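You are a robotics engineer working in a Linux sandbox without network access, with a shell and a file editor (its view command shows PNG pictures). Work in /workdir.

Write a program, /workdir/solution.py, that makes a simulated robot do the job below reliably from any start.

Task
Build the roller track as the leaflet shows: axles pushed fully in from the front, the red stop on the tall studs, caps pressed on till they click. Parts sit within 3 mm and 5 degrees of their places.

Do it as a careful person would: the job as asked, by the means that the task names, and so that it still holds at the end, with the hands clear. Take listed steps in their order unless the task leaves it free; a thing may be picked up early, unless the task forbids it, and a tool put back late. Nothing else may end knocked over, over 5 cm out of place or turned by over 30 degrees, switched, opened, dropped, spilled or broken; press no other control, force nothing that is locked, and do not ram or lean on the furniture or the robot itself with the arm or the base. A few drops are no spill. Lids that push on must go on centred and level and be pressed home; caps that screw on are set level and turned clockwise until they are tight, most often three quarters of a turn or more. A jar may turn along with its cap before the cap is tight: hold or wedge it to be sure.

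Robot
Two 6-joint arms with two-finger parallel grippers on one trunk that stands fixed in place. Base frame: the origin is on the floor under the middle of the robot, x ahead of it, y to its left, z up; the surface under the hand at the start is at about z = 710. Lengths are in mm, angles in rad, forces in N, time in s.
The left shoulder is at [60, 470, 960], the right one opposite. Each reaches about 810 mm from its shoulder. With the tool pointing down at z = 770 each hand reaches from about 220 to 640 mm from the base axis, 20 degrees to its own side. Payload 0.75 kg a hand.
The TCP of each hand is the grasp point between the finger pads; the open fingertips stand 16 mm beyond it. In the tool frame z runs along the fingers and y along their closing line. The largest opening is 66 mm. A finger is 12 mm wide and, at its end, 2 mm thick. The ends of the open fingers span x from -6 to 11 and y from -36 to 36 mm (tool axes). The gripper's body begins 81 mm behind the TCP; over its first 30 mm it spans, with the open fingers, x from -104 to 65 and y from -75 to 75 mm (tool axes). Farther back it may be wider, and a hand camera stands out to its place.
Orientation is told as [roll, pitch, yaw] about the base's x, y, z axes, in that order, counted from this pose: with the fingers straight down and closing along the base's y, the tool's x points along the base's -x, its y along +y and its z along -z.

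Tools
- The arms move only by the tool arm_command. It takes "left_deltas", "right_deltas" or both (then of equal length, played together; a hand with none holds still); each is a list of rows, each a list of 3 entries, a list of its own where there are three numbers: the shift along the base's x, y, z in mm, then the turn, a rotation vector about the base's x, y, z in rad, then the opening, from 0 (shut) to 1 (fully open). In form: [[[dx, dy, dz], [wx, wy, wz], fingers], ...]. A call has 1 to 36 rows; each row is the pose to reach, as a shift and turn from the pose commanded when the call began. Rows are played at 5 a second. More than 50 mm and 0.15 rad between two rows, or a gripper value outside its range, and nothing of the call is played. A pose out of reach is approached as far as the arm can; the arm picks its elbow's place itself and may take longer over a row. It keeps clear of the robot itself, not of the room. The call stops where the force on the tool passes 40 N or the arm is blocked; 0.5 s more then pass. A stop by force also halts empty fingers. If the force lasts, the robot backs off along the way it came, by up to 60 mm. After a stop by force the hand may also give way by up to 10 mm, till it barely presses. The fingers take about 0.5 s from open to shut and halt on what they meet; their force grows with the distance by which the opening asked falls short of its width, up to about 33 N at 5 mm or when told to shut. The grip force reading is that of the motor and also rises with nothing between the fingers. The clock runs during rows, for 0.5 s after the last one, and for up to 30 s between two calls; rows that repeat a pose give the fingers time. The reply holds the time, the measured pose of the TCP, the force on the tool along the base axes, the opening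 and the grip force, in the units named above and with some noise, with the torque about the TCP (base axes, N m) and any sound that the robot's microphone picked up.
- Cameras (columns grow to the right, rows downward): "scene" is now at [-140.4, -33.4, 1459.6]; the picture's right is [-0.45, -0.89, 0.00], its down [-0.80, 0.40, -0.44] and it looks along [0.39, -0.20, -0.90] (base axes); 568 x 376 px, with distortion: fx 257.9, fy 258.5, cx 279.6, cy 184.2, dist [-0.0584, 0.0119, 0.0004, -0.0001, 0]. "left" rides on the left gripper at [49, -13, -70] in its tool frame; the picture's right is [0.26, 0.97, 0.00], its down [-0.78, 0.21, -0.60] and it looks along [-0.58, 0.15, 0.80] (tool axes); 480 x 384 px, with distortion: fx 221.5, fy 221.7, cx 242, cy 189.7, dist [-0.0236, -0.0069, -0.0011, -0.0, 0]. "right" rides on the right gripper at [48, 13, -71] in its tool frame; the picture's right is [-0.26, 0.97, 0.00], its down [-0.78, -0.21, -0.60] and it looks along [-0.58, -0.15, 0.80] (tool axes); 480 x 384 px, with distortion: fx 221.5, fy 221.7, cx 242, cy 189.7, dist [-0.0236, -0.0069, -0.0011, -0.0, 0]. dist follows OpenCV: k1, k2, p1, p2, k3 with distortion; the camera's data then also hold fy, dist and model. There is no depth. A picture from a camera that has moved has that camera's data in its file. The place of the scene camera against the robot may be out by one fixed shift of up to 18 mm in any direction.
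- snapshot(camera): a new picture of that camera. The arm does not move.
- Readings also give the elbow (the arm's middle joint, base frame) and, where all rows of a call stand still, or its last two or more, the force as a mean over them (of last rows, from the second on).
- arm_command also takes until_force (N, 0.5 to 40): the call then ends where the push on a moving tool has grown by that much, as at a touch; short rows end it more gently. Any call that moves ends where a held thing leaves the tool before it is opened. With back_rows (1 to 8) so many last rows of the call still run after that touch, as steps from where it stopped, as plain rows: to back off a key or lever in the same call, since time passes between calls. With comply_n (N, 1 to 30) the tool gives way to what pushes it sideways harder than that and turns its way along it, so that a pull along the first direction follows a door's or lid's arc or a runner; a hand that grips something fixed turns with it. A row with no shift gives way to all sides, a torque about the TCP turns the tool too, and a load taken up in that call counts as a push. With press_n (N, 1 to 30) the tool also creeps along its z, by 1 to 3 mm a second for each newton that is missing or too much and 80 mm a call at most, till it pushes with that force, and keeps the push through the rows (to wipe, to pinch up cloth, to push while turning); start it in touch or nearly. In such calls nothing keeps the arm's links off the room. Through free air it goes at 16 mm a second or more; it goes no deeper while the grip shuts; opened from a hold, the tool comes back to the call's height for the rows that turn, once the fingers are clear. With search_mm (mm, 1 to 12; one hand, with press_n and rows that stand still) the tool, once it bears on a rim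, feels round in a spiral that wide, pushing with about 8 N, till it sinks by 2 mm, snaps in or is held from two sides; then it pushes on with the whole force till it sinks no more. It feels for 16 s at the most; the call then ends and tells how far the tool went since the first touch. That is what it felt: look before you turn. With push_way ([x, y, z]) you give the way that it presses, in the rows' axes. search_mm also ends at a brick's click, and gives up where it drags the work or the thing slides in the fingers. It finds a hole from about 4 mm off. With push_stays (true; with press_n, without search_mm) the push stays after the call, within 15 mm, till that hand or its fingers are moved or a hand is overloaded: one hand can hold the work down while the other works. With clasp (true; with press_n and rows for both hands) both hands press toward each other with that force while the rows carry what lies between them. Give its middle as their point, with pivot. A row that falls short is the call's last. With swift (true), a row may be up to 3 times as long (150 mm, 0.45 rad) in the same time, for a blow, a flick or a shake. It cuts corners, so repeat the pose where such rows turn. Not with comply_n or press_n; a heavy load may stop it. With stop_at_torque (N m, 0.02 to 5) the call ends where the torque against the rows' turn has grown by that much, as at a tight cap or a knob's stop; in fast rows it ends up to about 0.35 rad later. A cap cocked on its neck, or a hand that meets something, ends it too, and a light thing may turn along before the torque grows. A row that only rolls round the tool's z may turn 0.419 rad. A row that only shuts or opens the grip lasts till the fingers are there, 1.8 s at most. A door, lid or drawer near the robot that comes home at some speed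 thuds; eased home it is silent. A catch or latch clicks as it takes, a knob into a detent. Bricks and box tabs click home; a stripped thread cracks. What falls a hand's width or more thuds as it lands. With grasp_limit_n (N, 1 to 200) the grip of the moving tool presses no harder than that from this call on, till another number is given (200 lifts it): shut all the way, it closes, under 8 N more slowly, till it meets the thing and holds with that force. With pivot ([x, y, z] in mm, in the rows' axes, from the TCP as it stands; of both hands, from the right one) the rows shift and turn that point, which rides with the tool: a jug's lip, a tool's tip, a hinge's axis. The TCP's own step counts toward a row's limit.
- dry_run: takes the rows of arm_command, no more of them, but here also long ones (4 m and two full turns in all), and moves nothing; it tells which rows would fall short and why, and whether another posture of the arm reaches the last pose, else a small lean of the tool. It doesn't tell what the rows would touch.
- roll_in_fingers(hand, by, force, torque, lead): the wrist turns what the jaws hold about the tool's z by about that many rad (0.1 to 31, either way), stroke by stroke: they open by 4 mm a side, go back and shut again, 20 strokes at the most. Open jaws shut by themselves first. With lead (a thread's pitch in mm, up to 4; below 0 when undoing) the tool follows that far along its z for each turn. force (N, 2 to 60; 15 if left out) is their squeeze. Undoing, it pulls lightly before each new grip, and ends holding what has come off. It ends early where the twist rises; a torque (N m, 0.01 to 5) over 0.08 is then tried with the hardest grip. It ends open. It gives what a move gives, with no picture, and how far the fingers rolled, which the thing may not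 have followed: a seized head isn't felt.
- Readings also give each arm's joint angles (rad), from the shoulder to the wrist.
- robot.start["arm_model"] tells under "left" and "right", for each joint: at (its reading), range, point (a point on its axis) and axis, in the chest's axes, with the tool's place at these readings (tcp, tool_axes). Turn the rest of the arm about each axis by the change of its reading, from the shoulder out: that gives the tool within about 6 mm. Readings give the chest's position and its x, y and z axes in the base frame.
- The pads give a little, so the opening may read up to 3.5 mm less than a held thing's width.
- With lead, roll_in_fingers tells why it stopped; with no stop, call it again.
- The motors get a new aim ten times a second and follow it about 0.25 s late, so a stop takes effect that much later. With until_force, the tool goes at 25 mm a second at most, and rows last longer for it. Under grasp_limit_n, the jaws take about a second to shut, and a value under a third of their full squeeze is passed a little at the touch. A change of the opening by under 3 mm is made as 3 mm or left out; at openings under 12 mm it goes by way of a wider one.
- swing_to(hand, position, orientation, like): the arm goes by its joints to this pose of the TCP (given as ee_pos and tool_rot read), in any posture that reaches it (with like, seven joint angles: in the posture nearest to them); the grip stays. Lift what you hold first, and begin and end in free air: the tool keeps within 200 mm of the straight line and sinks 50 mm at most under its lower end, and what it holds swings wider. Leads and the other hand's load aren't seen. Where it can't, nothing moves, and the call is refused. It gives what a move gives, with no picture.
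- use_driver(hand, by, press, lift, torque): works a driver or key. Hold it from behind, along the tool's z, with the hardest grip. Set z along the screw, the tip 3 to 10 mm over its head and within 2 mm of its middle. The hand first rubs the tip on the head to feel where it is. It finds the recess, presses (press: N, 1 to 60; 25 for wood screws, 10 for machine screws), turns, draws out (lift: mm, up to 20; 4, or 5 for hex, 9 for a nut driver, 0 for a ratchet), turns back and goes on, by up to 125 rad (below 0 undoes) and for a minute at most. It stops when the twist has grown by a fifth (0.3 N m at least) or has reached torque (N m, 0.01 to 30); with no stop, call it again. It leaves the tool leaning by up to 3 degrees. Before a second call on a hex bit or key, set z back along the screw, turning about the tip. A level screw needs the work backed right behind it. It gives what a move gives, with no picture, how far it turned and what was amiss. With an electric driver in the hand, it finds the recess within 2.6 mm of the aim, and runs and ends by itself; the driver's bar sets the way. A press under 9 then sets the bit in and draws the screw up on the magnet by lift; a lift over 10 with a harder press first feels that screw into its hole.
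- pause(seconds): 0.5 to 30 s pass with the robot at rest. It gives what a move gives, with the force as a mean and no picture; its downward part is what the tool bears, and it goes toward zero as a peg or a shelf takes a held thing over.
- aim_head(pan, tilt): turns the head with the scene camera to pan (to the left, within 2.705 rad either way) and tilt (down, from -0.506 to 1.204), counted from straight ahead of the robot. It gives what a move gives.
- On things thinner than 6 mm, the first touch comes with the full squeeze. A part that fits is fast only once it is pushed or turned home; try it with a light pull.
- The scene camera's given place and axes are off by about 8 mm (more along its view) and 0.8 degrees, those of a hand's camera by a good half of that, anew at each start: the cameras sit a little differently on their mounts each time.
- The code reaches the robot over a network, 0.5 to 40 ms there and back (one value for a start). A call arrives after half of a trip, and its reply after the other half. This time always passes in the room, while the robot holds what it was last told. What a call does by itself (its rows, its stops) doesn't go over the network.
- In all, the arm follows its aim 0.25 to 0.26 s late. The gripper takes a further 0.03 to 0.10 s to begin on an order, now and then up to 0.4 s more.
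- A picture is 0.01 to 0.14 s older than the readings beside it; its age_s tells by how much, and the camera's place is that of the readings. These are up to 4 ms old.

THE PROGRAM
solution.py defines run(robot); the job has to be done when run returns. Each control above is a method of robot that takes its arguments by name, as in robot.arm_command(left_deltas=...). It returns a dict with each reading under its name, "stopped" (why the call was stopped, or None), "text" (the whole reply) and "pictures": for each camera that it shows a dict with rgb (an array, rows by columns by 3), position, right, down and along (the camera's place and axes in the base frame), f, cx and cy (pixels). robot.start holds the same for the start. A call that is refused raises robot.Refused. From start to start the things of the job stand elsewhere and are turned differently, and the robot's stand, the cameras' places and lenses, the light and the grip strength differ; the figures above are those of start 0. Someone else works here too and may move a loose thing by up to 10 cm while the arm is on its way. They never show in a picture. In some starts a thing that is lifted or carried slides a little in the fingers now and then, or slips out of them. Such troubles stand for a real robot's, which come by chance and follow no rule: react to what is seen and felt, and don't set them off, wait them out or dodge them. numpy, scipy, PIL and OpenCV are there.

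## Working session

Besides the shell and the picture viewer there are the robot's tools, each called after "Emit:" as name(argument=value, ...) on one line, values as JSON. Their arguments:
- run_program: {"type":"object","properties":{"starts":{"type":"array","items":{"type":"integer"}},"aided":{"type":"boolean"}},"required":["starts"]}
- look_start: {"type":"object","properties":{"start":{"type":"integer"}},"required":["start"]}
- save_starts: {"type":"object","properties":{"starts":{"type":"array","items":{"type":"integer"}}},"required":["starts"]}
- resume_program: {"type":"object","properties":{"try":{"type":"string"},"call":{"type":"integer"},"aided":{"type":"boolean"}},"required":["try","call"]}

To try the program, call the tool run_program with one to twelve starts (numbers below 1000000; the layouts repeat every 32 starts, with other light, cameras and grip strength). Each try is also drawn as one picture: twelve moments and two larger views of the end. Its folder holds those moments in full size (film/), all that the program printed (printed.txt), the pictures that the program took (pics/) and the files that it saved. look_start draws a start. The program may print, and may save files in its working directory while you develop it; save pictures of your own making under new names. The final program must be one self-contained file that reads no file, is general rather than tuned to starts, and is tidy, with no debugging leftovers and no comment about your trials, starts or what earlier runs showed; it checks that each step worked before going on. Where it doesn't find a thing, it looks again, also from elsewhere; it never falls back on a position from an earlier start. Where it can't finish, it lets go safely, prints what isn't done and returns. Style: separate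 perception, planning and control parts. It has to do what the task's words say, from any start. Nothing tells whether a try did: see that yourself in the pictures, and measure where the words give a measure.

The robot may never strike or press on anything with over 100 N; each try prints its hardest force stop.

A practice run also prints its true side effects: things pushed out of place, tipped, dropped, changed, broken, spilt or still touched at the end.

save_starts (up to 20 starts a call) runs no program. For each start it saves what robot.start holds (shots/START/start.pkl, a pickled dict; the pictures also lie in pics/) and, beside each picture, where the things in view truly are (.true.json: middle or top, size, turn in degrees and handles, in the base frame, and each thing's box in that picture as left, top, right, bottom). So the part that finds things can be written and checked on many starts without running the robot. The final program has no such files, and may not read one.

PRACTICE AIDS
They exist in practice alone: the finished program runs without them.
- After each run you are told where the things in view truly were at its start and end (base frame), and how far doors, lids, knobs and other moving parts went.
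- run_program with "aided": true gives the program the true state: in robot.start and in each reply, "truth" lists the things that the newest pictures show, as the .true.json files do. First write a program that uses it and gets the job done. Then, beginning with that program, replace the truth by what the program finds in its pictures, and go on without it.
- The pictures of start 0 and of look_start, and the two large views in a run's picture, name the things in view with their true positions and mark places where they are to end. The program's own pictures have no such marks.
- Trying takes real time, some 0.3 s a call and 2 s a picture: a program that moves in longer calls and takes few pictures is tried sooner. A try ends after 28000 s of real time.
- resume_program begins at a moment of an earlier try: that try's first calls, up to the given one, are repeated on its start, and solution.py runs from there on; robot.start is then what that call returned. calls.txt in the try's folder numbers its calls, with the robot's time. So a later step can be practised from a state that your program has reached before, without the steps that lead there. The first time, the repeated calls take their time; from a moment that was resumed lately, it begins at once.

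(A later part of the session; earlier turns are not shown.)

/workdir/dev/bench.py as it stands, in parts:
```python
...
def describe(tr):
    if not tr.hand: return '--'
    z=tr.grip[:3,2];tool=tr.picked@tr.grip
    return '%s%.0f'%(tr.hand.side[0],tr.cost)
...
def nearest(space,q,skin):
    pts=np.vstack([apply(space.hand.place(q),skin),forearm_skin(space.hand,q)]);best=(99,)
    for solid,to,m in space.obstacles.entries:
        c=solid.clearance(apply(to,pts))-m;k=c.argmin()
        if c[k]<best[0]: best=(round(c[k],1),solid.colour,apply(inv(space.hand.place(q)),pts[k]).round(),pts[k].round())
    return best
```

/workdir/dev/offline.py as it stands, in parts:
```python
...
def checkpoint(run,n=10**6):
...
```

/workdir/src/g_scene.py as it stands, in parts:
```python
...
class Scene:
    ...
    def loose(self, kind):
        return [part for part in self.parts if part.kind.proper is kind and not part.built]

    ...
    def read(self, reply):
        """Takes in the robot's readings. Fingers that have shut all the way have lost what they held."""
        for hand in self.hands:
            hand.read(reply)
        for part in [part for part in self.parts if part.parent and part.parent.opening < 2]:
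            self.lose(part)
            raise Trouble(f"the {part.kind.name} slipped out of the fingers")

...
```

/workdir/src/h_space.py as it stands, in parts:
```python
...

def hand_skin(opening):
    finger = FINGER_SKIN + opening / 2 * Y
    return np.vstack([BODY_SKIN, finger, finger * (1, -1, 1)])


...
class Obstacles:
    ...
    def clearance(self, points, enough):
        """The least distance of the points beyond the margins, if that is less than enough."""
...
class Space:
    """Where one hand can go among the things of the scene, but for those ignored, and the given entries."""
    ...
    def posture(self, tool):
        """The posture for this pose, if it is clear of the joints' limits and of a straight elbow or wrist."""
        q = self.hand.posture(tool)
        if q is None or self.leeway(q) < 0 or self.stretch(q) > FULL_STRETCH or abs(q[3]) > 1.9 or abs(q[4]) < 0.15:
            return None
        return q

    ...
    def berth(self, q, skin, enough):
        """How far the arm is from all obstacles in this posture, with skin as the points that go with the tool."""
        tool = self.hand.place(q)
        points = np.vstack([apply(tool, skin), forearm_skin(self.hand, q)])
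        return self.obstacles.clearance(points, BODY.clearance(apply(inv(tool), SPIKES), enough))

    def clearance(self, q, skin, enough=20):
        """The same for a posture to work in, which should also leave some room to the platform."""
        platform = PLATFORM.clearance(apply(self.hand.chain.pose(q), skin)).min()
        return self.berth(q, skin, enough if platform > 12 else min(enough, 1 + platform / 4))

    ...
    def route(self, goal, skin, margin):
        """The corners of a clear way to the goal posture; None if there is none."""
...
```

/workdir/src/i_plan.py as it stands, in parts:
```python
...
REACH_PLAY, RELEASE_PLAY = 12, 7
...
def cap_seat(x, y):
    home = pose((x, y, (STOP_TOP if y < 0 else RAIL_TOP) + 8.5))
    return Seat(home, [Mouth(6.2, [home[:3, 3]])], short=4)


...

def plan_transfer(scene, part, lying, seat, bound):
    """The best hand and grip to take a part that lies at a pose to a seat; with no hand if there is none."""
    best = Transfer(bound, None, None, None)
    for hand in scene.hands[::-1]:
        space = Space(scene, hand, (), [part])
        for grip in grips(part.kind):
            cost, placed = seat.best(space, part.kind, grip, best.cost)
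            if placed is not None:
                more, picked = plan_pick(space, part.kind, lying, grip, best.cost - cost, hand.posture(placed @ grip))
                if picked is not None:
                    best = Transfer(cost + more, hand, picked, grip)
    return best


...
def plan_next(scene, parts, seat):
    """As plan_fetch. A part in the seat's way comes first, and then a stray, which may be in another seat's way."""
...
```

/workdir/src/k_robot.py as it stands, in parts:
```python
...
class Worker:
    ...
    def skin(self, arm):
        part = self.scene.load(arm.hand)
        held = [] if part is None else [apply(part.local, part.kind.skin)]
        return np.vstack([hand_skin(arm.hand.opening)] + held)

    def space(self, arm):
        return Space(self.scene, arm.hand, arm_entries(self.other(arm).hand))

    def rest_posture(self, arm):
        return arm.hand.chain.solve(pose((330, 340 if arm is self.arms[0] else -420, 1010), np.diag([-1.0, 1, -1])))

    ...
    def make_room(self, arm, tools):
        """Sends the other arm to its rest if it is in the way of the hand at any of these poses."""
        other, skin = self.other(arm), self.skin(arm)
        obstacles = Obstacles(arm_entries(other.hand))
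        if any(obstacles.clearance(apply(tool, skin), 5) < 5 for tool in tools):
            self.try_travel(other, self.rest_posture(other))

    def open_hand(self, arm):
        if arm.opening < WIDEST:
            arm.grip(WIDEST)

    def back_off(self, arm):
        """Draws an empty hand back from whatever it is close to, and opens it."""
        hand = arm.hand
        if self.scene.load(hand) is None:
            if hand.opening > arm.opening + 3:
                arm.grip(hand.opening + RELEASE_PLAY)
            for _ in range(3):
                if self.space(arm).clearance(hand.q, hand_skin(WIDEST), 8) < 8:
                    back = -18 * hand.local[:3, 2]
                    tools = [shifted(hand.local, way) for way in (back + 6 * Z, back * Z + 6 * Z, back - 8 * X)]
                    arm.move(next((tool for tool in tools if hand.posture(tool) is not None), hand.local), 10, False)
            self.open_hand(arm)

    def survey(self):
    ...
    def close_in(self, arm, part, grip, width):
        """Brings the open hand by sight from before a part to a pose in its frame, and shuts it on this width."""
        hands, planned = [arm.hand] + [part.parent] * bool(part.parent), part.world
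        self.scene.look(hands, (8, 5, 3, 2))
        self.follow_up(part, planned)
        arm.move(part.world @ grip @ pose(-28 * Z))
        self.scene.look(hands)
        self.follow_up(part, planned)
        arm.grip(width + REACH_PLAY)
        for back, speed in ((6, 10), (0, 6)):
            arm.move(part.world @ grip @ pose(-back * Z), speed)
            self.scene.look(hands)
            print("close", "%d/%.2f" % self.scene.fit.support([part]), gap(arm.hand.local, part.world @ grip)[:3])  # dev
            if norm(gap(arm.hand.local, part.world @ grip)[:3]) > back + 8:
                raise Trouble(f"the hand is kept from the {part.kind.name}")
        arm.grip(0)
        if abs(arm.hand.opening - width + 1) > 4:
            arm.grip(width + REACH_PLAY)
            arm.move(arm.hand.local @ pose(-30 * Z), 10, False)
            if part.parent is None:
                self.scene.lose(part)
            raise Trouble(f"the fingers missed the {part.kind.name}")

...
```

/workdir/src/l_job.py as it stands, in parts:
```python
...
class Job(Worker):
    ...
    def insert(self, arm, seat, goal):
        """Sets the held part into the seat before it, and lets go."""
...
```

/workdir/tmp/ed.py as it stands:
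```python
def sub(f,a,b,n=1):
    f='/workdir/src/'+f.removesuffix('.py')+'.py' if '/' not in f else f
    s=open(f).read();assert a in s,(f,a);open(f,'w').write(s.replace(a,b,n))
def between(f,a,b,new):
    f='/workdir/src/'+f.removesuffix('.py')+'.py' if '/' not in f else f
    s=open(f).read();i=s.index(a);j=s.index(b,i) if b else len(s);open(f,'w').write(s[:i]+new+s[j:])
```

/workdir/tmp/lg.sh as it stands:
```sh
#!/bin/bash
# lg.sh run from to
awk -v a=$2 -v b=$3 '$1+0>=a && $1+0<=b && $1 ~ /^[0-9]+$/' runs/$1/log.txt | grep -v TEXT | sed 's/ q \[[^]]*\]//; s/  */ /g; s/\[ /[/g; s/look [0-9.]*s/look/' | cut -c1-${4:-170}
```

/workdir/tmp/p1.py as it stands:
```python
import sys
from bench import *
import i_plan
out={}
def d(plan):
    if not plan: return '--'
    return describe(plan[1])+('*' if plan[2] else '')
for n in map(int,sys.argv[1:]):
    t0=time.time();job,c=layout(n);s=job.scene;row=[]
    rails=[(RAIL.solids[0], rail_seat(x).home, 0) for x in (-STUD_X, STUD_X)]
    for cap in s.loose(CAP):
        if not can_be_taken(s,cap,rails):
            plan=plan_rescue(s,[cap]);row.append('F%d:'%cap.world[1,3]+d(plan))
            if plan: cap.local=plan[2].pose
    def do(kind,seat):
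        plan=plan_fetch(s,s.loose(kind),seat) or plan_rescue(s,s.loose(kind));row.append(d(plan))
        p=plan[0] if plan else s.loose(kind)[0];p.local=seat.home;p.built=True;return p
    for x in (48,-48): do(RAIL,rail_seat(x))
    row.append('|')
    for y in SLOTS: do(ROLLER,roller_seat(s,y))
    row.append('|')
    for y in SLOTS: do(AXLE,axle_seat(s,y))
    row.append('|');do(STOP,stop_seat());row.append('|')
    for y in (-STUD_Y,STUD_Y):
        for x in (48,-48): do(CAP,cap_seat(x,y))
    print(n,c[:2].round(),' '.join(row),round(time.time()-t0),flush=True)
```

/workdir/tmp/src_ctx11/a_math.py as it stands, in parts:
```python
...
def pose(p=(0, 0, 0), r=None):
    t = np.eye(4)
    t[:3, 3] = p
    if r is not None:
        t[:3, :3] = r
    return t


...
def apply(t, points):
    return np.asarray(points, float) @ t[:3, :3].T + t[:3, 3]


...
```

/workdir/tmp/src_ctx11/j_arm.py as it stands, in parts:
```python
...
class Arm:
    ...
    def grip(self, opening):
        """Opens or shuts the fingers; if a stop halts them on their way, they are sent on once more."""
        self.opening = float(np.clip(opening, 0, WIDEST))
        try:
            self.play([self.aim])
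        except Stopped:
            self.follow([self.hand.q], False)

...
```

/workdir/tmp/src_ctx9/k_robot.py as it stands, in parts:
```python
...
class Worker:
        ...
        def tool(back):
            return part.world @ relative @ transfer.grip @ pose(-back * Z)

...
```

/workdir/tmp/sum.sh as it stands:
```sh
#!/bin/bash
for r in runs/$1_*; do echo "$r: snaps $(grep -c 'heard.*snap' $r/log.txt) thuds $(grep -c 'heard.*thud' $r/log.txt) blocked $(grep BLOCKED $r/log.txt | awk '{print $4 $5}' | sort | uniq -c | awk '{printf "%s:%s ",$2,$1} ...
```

Emit:
resume_program(try="runs/041_start291", call=644)

```text
start 291: the program ran to its end; ended at 1887 s after 788 calls; force stops 1, the hardest at 40 N; side effects: none; picture: runs/043_start291/film.png
truly, at the start (base frame, mm): blue side rail middle [358.0, -205.0, 743.0], turned -90.0 degrees; blue side rail middle [406.0, -205.0, 743.0], turned -90.0 degrees; orange roller middle [389.0, 111.0, 737.0], turned -90.0 degrees; headed axle middle [404.0, -420.0, 734.0], turned -90.0 degrees; orange roller middle [389.0, 53.0, 737.0], turned -90.0 degrees; headed axle middle [404.0, -470.0, 734.0], turned -90.0 degrees; orange roller middle [388.0, -5.0, 737.0], turned -90.0 degrees; headed axle middle [404.0, -520.0, 734.0], turned -90.0 degrees; orange roller middle [501.0, 111.0, 737.0], turned -90.0 degrees; headed axle middle [556.0, -420.0, 734.0], turned -90.0 degrees; orange roller middle [501.0, 53.0, 737.0], turned -90.0 degrees; headed axle middle [556.0, -470.0, 734.0], turned -90.0 degrees; orange roller middle [500.0, -5.0, 737.0], turned -90.0 degrees; headed axle middle [556.0, -520.0, 734.0], turned -90.0 degrees; red end stop middle [621.0, -205.0, 733.0], turned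 -90.0 degrees; yellow stud cap middle [599.0, 115.0, 730.0], turned -90.0 degrees
truly, at the end (base frame, mm): blue side rail middle [567.0, -205.0, 755.0], turned -90.0 degrees; blue side rail middle [471.0, -205.0, 755.0], turned -90.0 degrees; orange roller middle [520.0, -226.0, 763.0], turned -90.0 degrees; headed axle middle [515.0, -100.0, 764.0], turned -90.0 degrees; orange roller middle [520.0, -268.0, 763.0], turned -90.0 degrees; headed axle middle [514.0, -310.0, 764.0], turned -90.0 degrees; orange roller middle [520.0, -311.0, 763.0], turned -90.0 degrees; headed axle middle [514.0, -268.0, 764.0], turned -90.0 degrees; orange roller middle [520.0, -184.0, 763.0], turned -90.0 degrees; headed axle middle [515.0, -142.0, 764.0], turned -90.0 degrees; orange roller middle [520.0, -142.0, 763.0], turned -90.0 degrees; headed axle middle [514.0, -184.0, 764.0], turned -90.0 degrees; orange roller middle [520.0, -100.0, 763.0], turned -90.0 degrees; headed axle middle [514.0, -226.0, 764.0], turned -90.0 degrees; red end stop middle [519.0, -348.0, 787.0], turned -179.0 degrees; yellow stud cap middle [470.0, -348.0, 807.0], turned -178.0 degrees
```

```bash
cd /workdir; bash tmp/sum.sh 042; bash tmp/sum.sh 043; grep -h "DROPPED\|TROUBLE\|STOPPED\|hand over" runs/042_start300/log.txt runs/043_start291/log.txt | cut -c1-150
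```

```text
runs/042_start300: snaps 4 thuds 0 blocked cap6.2:1  final -0.9 0.0 0.7 0.2 -0.9 -0.1 
1013 1313.3 DROPPED stop 19 24 [   9.8 -133.1  137. ]
1015 1315.4 TROUBLE 0 the stop slipped out of the fingers
1071 1394.3 DROPPED cap 13 16 [-144.8  133.6   88.8]
1073 1396.1 TROUBLE 0 the cap slipped out of the fingers
runs/043_start291: snaps 4 thuds 1 blocked  final 0.1 -4.0 -0.3 -0.2 -0.2 -0.7 
 658  874.9 DROPPED axle 15 28 [-82.2 -64.6 123.5]
 660  876.8 TROUBLE 0 the axle slipped out of the fingers
1069 1392.1 DROPPED stop 15 24 [ 49.1 -97.2 124.1]
1071 1394.0 TROUBLE 0 the stop slipped out of the fingers
1144 1512.0 TROUBLE 0 no clear way was found
1145 1513.9 TROUBLE 1 no clear way was found
1146 1515.8 TROUBLE 2 no clear way was found
1159 1530.0 DROPPED cap 2 8 [ 101.2 -174.1   64.9]
1161 1532.1 TROUBLE 3 the cap slipped out of the fingers
1241 1638.4 TROUBLE 0 the cap would not go down
1255 1649.1 TROUBLE 1 the cap needs another grip
1013 1313.3 DROPPED stop 19 24 [   9.8 -133.1  137. ]
1015 1315.4 TROUBLE 0 the stop slipped out of the fingers
1071 1394.3 DROPPED cap 13 16 [-144.8  133.6   88.8]
1073 1396.1 TROUBLE 0 the cap slipped out of the fingers
 658  874.9 DROPPED axle 15 28 [-82.2 -64.6 123.5]
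 660  876.8 TROUBLE 0 the axle slipped out of the fingers
1069 1392.1 DROPPED stop 15 24 [ 49.1 -97.2 124.1]
1071 1394.0 TROUBLE 0 the stop slipped out of the fingers
1144 1512.0 TROUBLE 0 no clear way was found
1145 1513.9 TROUBLE 1 no clear way was found
1146 1515.8 TROUBLE 2 no clear way was found
1159 1530.0 DROPPED cap 2 8 [ 101.2 -174.1   64.9]
1161 1532.1 TROUBLE 3 the cap slipped out of the fingers
1241 1638.4 TROUBLE 0 the cap would not go down
1255 1649.1 TROUBLE 1 the cap needs another grip
```

```bash
cd /workdir; bash tmp/lg.sh 043_start291 1128 1162 125; echo; bash tmp/lg.sh 043_start291 1222 1262 125 | grep -v " look "
```

```text
1128 1487.9 look kit 1141/0.73 l [-0.2 -0.2 0.2 -0. -0.1 -0. ] r [-0.1 0.3 0.2 -0. 0.1 0. ] stop [-0.1 0. -0.2 0. -0.2 -0. ] 
1128 1487.9 keys [0. 0.4 0. 0. 0.3 -0.2]
1129 1496.0 move r 36 miss [-0.3 0.4 -1.3 -0. 0.1 0.1] F [0.7, 0.1, 1.3] w 18.9
1131 1496.0 look kit 1091/0.70 l [-0.3 -0. -0.4 -0. 0.1 -0.1] r [0.5 -0.3 0.1 0. -0. -0.1] stop [0.1 -0. 0.1 -0. 0.1 0. ] 171
1131 1496.0 keys [0.1 0.1 -1.2 0.1 -0.1 -1.5]
1131 1496.0 keys [0.1 0.1 24.5 0.1 -0.1 24.2]
1132 1497.1 move r 1 miss [1. -0.3 -0.1 0.2 0.1 -0.1] F [0.7, 0.0, 2.6] w 18.9
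1134 1497.1 look kit 983/0.71 l [-0.2 0.1 0.2 0. -0. 0. ] r [-0.5 0.4 -0.6 -0.1 0. 0.1] stop [0. -0. 0. -0. -0.1 0. ] 173/0.9
1134 1497.1 keys [0.3 0.1 -0.7 0.3 0.1 -0.7]
1135 1498.4 move r 2 miss [0.6 0.1 0.5 0.2 -0. -0.1] F [1.6, 2.5, 2.9] w 18.9
1137 1498.4 look kit 823/0.71 l [0.3 0.2 0.1 0. -0.1 0.1] r [0. -0. 0.3 -0. -0.1 -0. ] stop [-0. -0. 0.2 -0. 0.1 0. ] 142/0.9
1137 1498.4 keys [0.7 0.2 0.7 0.7 -0.1 0.6]
1139 1501.1 move r 4 miss [-0.1 0.1 0.6 0. 0.2 -0.1] F [4.9, 1.9, -2.3] w 27.0
1142 1502.4 look kit 895/0.70 l [0.1 -0.1 0.2 -0.1 -0. 0. ] r [0. -0.1 -0.4 -0. 0. -0.2]
1142 1502.4 keys [0.4 0.5 -0.5 0.4 0.1 -0.5]
1142 1502.4 placed stop 111/0.97 [-0.5 0.6]
1143 1503.8 == checkpoint stop; resume call 1143 cpu 117
1143 1503.8 === step 17 cap [48. -143.1]
1143 1503.8 fetch 2.9 right [99.9 -175. 7.8] None
1144 1512.0 move l 33 miss [-1.2 -1.7 -1.1 0.1 0.5 0.1] F [5.1, -2.6, 1.2] w 66.0
1144 1512.0 TROUBLE 0 no clear way was found
1144 1512.0 fetch 4.3 right [99.9 -175. 7.8] None
1145 1513.9 move l 1 miss [-0.8 0.1 -1.7 0.3 0.5 0.1] F [3.7, -2.7, 0.1] w 66.0
1145 1513.9 TROUBLE 1 no clear way was found
1145 1513.9 fetch 4.6 right [99.9 -175. 7.8] None
1146 1515.8 move l 1 miss [-0.9 0.1 -1.4 0.2 0.5 0. ] F [3.1, -2.9, 0.6] w 66.0
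1146 1515.8 TROUBLE 2 no clear way was found
1146 1515.8 fetch 9.8 right [99.9 -175. 7.8] None
1147 1521.8 move r 21 miss [-1.1 0.2 0.7 0.1 -0. 0.2] F [-7.1, -1.2, 0.9] w 66.0
1148 1521.8 look kit 371/0.74 r [0.3 0.2 -0.3 0.1 0. 0. ]
1148 1521.8 target cap 30/1.00 [0.4 -0.3 -0.2]
1149 1523.0 move r 2 miss [-0.3 0.2 -0.2 -0.1 0.1 -0. ] F [-8.7, -1.3, 1.5] w 66.0
1150 1523.0 look kit 292/0.87 r [0.7 -0.4 0.2 0.1 -0.1 -0.1]
1150 1523.0 target cap 30/0.97 [0.4 -0.3 -0.5]
1152 1525.4 move r 3 miss [-0.8 -0.5 -0.4 0.2 0.2 -0. ] F [1.5, -0.6, 1.6] w 30.0
1153 1525.4 look kit 200/0.84 r [-0.4 0.2 -0.7 0. -0.1 -0. ]
1153 1525.4 close 38/0.97 [-1.7 -1.7 4.9]
1154 1526.3 move r 1 miss [0.6 -0.3 -0.2 0.2 -0.1 -0. ] F [-8.5, -0.5, 2.9] w 30.0
1155 1526.3 look kit 196/0.82 r [-0. -0. 0.1 -0. -0.1 0.1]
1155 1526.3 close 34/1.00 [0.4 -0.4 0.1]
1157 1528.5 move r 3 miss [-1.6 0.8 1.1 -0.1 0.1 0.3] F [7.3, 1.1, -2.8] w 17.1
1158 1528.5 look kit 253/0.66 r [-0.1 0.4 -0.5 -0. 0.2 -0.2] cap [-0.8 -0.4 -0.7 -1.1 -1.6 0.4] 46/0.91
1158 1528.5 approach 0.6
1159 1530.0 move r 2 miss [-0.1 0.2 1.2 0.1 -0.2 0.1] F [-0.4, -0.4, -3.4] w 17.1
1159 1530.0 DROPPED cap 2 8 [101.2 -174.1 64.9]
1161 1532.1 TROUBLE 3 the cap slipped out of the fingers

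1222 1619.8 move l 3 miss [-0.4 0.5 -0.9 0.6 -0.1 -0.2] F [-8.0, 6.0, 2.7] w 30.0
1223 1619.8 close 36/0.92 [-2.4 3. 3.4]
1224 1620.7 move l 1 miss [-0.2 0.2 -1.1 0.1 0.5 0.3] F [-7.3, 4.9, 3.3] w 30.0
1225 1620.7 close 38/0.97 [0.3 -0.1 -0.3]
1227 1622.9 move l 3 miss [2.2 -0.9 6.4 0.1 -0.3 -0.2] F [8.4, -4.4, -3.9] w 17.1
1228 1622.9 approach 7.0
1229 1627.2 move l 16 miss [1.9 -0.9 0.5 0.1 -0.2 -0.1] F [-4.2, 6.9, 2.5] w 17.1
1231 1635.4 move r 21 miss [-1.5 1.7 1. 0.2 -0.3 0.4] F [-3.2, -3.2, 2.0] w 66.0
1233 1635.4 keys [2.6 -2.3 18.5]
1234 1636.9 move l 2 miss [2.5 -2.8 5.9 -0.5 -0.5 -0.2] F [5.5, -6.9, -3.6] w 17.1
1236 1636.9 keys [1.9 -3.3 6.1]
1238 1636.9 keys [2. -3.3 16.8]
1239 1638.4 move l 1 miss [1.5 -2.6 5.4 -0.4 -0.4 0. ] F [4.4, -8.1, -4.6] w 17.1
1241 1638.4 keys [1.8 -2.4 5. ]
1241 1638.4 TROUBLE 0 the cap would not go down
1241 1638.4 approach inf
1241 1638.4 approach 11.4
1242 1639.8 move l 1 miss [-1.7 -0.1 -2.7 0.3 0.4 -0.1] F [-2.4, 4.0, 1.8] w 17.1
1244 1639.8 keys [-1.5 0.6 15.5]
1245 1643.4 move l 2 miss [0.4 -2.1 0.9 -0.1 -0.3 0.1] F [1.5, -1.6, 1.6] w 17.1
1247 1643.4 keys [0.9 -2.6 1.9]
1248 1644.7 move l 2 miss [1.6 0.4 -0.4 0.2 -0.4 -0. ] F [-6.1, 6.0, 3.3] w 17.1
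1250 1644.7 keys [1.6 -0.2 0.1]
1252 1647.7 move l 4 miss [3.1 -1.3 5.5 -0.6 -0.3 0.3] F [5.8, -7.5, -3.1] w 24.9
1255 1649.1 TROUBLE 1 the cap needs another grip
1255 1649.1 fetch 2.3 right [-133.4 118.9 8. ] None
1256 1655.6 move l 24 miss [-1.6 1. -2.8 -0.1 0.4 -0.2] F [3.4, -2.1, 0.8] w 66.0
1257 1659.9 move r 18 miss [0.2 -0.1 0.7 0.1 0. -0.1] F [-4.4, -4.8, 0.8] w 66.0
1258 1659.9 target cap 36/0.94 [0.3 -0.1 -0. ]
1259 1661.1 move r 2 miss [-0.2 -1.8 0.5 -0.2 0. -0.1] F [0.5, 0.4, 2.2] w 66.0
1260 1661.1 target cap 37/0.76 [0.3 -0.1 -0.1]
1262 1663.3 move r 3 miss [0.9 0.4 1.2 0. -0.2 -0.1] F [-4.0, -4.7, 1.7] w 30.0
```

```bash
cd /workdir; cat > tmp/c5.py <<'E'
from bench import *
job=checkpoint('043_start291',1143);s=job.scene;arm=job.arms[1];h=arm.hand
job.arms[0].hand.set(job.rest_posture(job.arms[0]),66)
for k in range(4):
    s.setbacks=k
    part,tr,spot=plan_next(s,s.loose(CAP),cap_seat(48,-STUD_Y));tool=tr.picked@tr.grip
    sp=job.space(arm);skin=job.skin(arm)
    print(k,describe(tr),tool[:3,2]*100,tool[:3,0]*100)
    for b in (0,28,55):
        q=h.posture(tool@pose(-b*Z));sk=hand_skin(30 if b<28 else 66)
        print('   ',b,round(BODY.clearance(apply(inv(tool@pose(-b*Z)),SPIKES),30),1),nearest(Space(s,h,(),[part]),q,sk),sp.clearance(q,skin,1))
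    print('   route',sp.route(q,skin,15) is not None,sp.route(q,skin,5) is not None,sp.berth(h.q,skin,15))
E
PYTHONPATH=$PYTHONPATH:tmp:dev python3 tmp/c5.py | sed 's/np.float64//g;s/array//g'
```

```text
0 r3 [ 19.2  13.5 -97.2] [-77.6 -58.5 -23.5]
    0 8.1 ((2.6), 'board', ([ 8., 15., 16.]), ([  88., -165.,    3.])) -2.5601506971058683
    28 30 ((-6.2), 'red', ([ 12.,  52., -24.]), ([  51., -147.,   67.])) -2.548714884779855
    55 30 ((-0.1), 'red', ([ 8., 42., -1.]), ([  58., -153.,   72.])) -0.09882843297447153
   route True True 15
1 r4 [ 19.2  13.5 -97.2] [-77.6 -58.5 -23.5]
    0 8.1 ((2.6), 'board', ([ 8., 15., 16.]), ([  88., -165.,    3.])) -2.5601506971058683
    28 30 ((-6.2), 'red', ([ 12.,  52., -24.]), ([  51., -147.,   67.])) -2.548714884779855
    55 30 ((-0.1), 'red', ([ 8., 42., -1.]), ([  58., -153.,   72.])) -0.09882843297447153
   route True True 15
2 r5 [ 19.2  13.5 -97.2] [-77.6 -58.5 -23.5]
    0 8.1 ((2.6), 'board', ([ 8., 15., 16.]), ([  88., -165.,    3.])) -2.5601506971058683
    28 30 ((-6.2), 'red', ([ 12.,  52., -24.]), ([  51., -147.,   67.])) -2.548714884779855
    55 30 ((-0.1), 'red', ([ 8., 42., -1.]), ([  58., -153.,   72.])) -0.09882843297447153
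   route True True 15
3 r10 [  4.4  23.2 -97.2] [-22.3 -94.6 -23.6]
    0 19.1 ((2.6), 'board', ([  8., -15.,  16.]), ([ 114., -182.,    3.])) -2.577093854641987
    28 30 ((7.5), 'red', ([-16.,  49., -24.]), ([  54., -161.,   75.])) 1
    55 30 ((17.9), 'red', ([-8., 41., -3.]), ([  59., -171.,   79.])) 1
   route True True 15
```

```bash
cd /workdir; python3 - <<'E'
import sys;sys.path.insert(0,'tmp')
from ed import *
sub('i_plan','''def plan_transfer(''','''def reach_opening(space, tool, width):
    """The widest opening with which the fingers can come up to a part of this width that they are to take at a pose."""
    for opening in (WIDEST, (WIDEST + width + REACH_PLAY) / 2):
        skin = np.vstack([fingers_skin(opening) - back * Z for back in (28, 42, 55)])
        if space.obstacles.clearance(apply(tool, skin), 4) >= 4:
            return opening
    return width + REACH_PLAY


def plan_transfer(''')
sub('h_space','''def hand_skin(opening):
    finger = FINGER_SKIN + opening / 2 * Y
    return np.vstack([BODY_SKIN, finger, finger * (1, -1, 1)])
''','''def fingers_skin(opening):
    finger = FINGER_SKIN + opening / 2 * Y
    return np.vstack([finger, finger * (1, -1, 1)])


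def hand_skin(opening):
    return np.vstack([BODY_SKIN, fingers_skin(opening)])
''')
sub('k_robot','''    def open_hand(self, arm):
        if arm.opening < WIDEST:
            arm.grip(WIDEST)
''','''    def open_hand(self, arm, opening=WIDEST):
        if arm.opening != opening:
            arm.grip(opening)
''')
sub('k_robot','''        self.open_hand(arm)
        self.make_room(arm, [tool, tool @ pose(-30 * Z)])''','''        self.open_hand(arm, reach_opening(Space(self.scene, arm.hand, (), [part]), tool, part.kind.width))
        self.make_room(arm, [tool, tool @ pose(-30 * Z)])''')
sub('k_robot','''        arm.grip(width + REACH_PLAY)
        for back''','''        self.open_hand(arm, width + REACH_PLAY)
        for back''')
s=open('tmp/p1.py').read()
s=s.replace("return describe(plan[1])+","o=reach_opening(Space(job.scene,plan[1].hand,(),[plan[0]]),plan[1].picked@plan[1].grip,plan[0].kind.width)\n    return describe(plan[1])+('(%d)'%o if o<66 else '')+")
open('tmp/p1.py','w').write(s)
E
(PYTHONPATH=$PYTHONPATH:tmp:dev python3 tmp/p1.py 0 1 2 14 17 3 > tmp/p1c.txt 2>&1 &  PYTHONPATH=$PYTHONPATH:tmp:dev python3 tmp/p1.py 9 19 10 5 12 7 > tmp/p1d.txt 2>&1; wait); cat tmp/p1c.txt tmp/p1d.txt
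```

```text
0 [ 468. -256.] r2 r2 | r0 r3 r6 r6 r8 r15 | r0 r0 r0 r0 r1 r1 | r3 | r6 r8 r12 l11 29
1 [ 418. -104.] r3 r5 | r6 l3* l11 l6 l4 l3 | r3 r3 r3 r4 r6 r10 | r5(49) | l2* l2* l3 l3 69
2 [ 418. -256.] r2 r5 | r0 r2 r3 r4 r5 r9 | r4 r3 r3 r3 r3 r3 | r1 | r3 r5 r8 l8 37
14 [ 418. -206.] r2 r5 | r1 r4 r7 r8 r9 l6 | r4 r3 r3 r3 r3 r4 | r2 | r6 r9 l9 l4 30
17 [ 418. -154.] r2 r5 | r3 r7 l0* l12 l7 l6 | r4 r3 r3 r3 r4 r6 | r4 | l2* l1* l6 l5 67
3 [ 518. -206.] F176:r13* r6 r2 | r3 r8 l2* l4* l6* l12* | r0 r0 r0 r0 r0 r1 | r10(49) | r2(30) l10* l12* l17 80
9 [ 518. -156.] r8(46) r3 | r7 l1* l1* l2* l3* l15 | r1 r0 r0 r0 r1 r2 | r15(32) | l6* l8* l15 l16(48) 84
19 [ 518. -104.] r10(46) r4 | r13 l0* l0* l5* l11 l10 | r1 r0 r0 r1 r3 r4 | r22(32) | l5* l6* l9 l10 91
10 [468. -56.] r8(46) r3 | l5* l5* l9 l5 l4 l3 | r1 r0 r0 r1 r3 r5 | r14(32) | l1* l1* l3 l4 50
5 [ 468. -106.] r6(46) r2 | r9 l3* l3* l11 l6 l7 | r1 r0 r0 r0 r1 r3 | r12(49) | l1* l2* l6 l6 70
12 [ 468. -156.] r4 r2 | r4 r10 l1* l1* l11 l10 | r1 r0 r0 r0 r1 r2 | r7(49) | l4* l3* l9 l9 69
7 [ 468. -204.] r3 r2 | r2 r5 r11 r12 l2* l16 | r1 r0 r0 r1 r1 r1 | r5(49) | r15(30) l6* l13 l13 40
```

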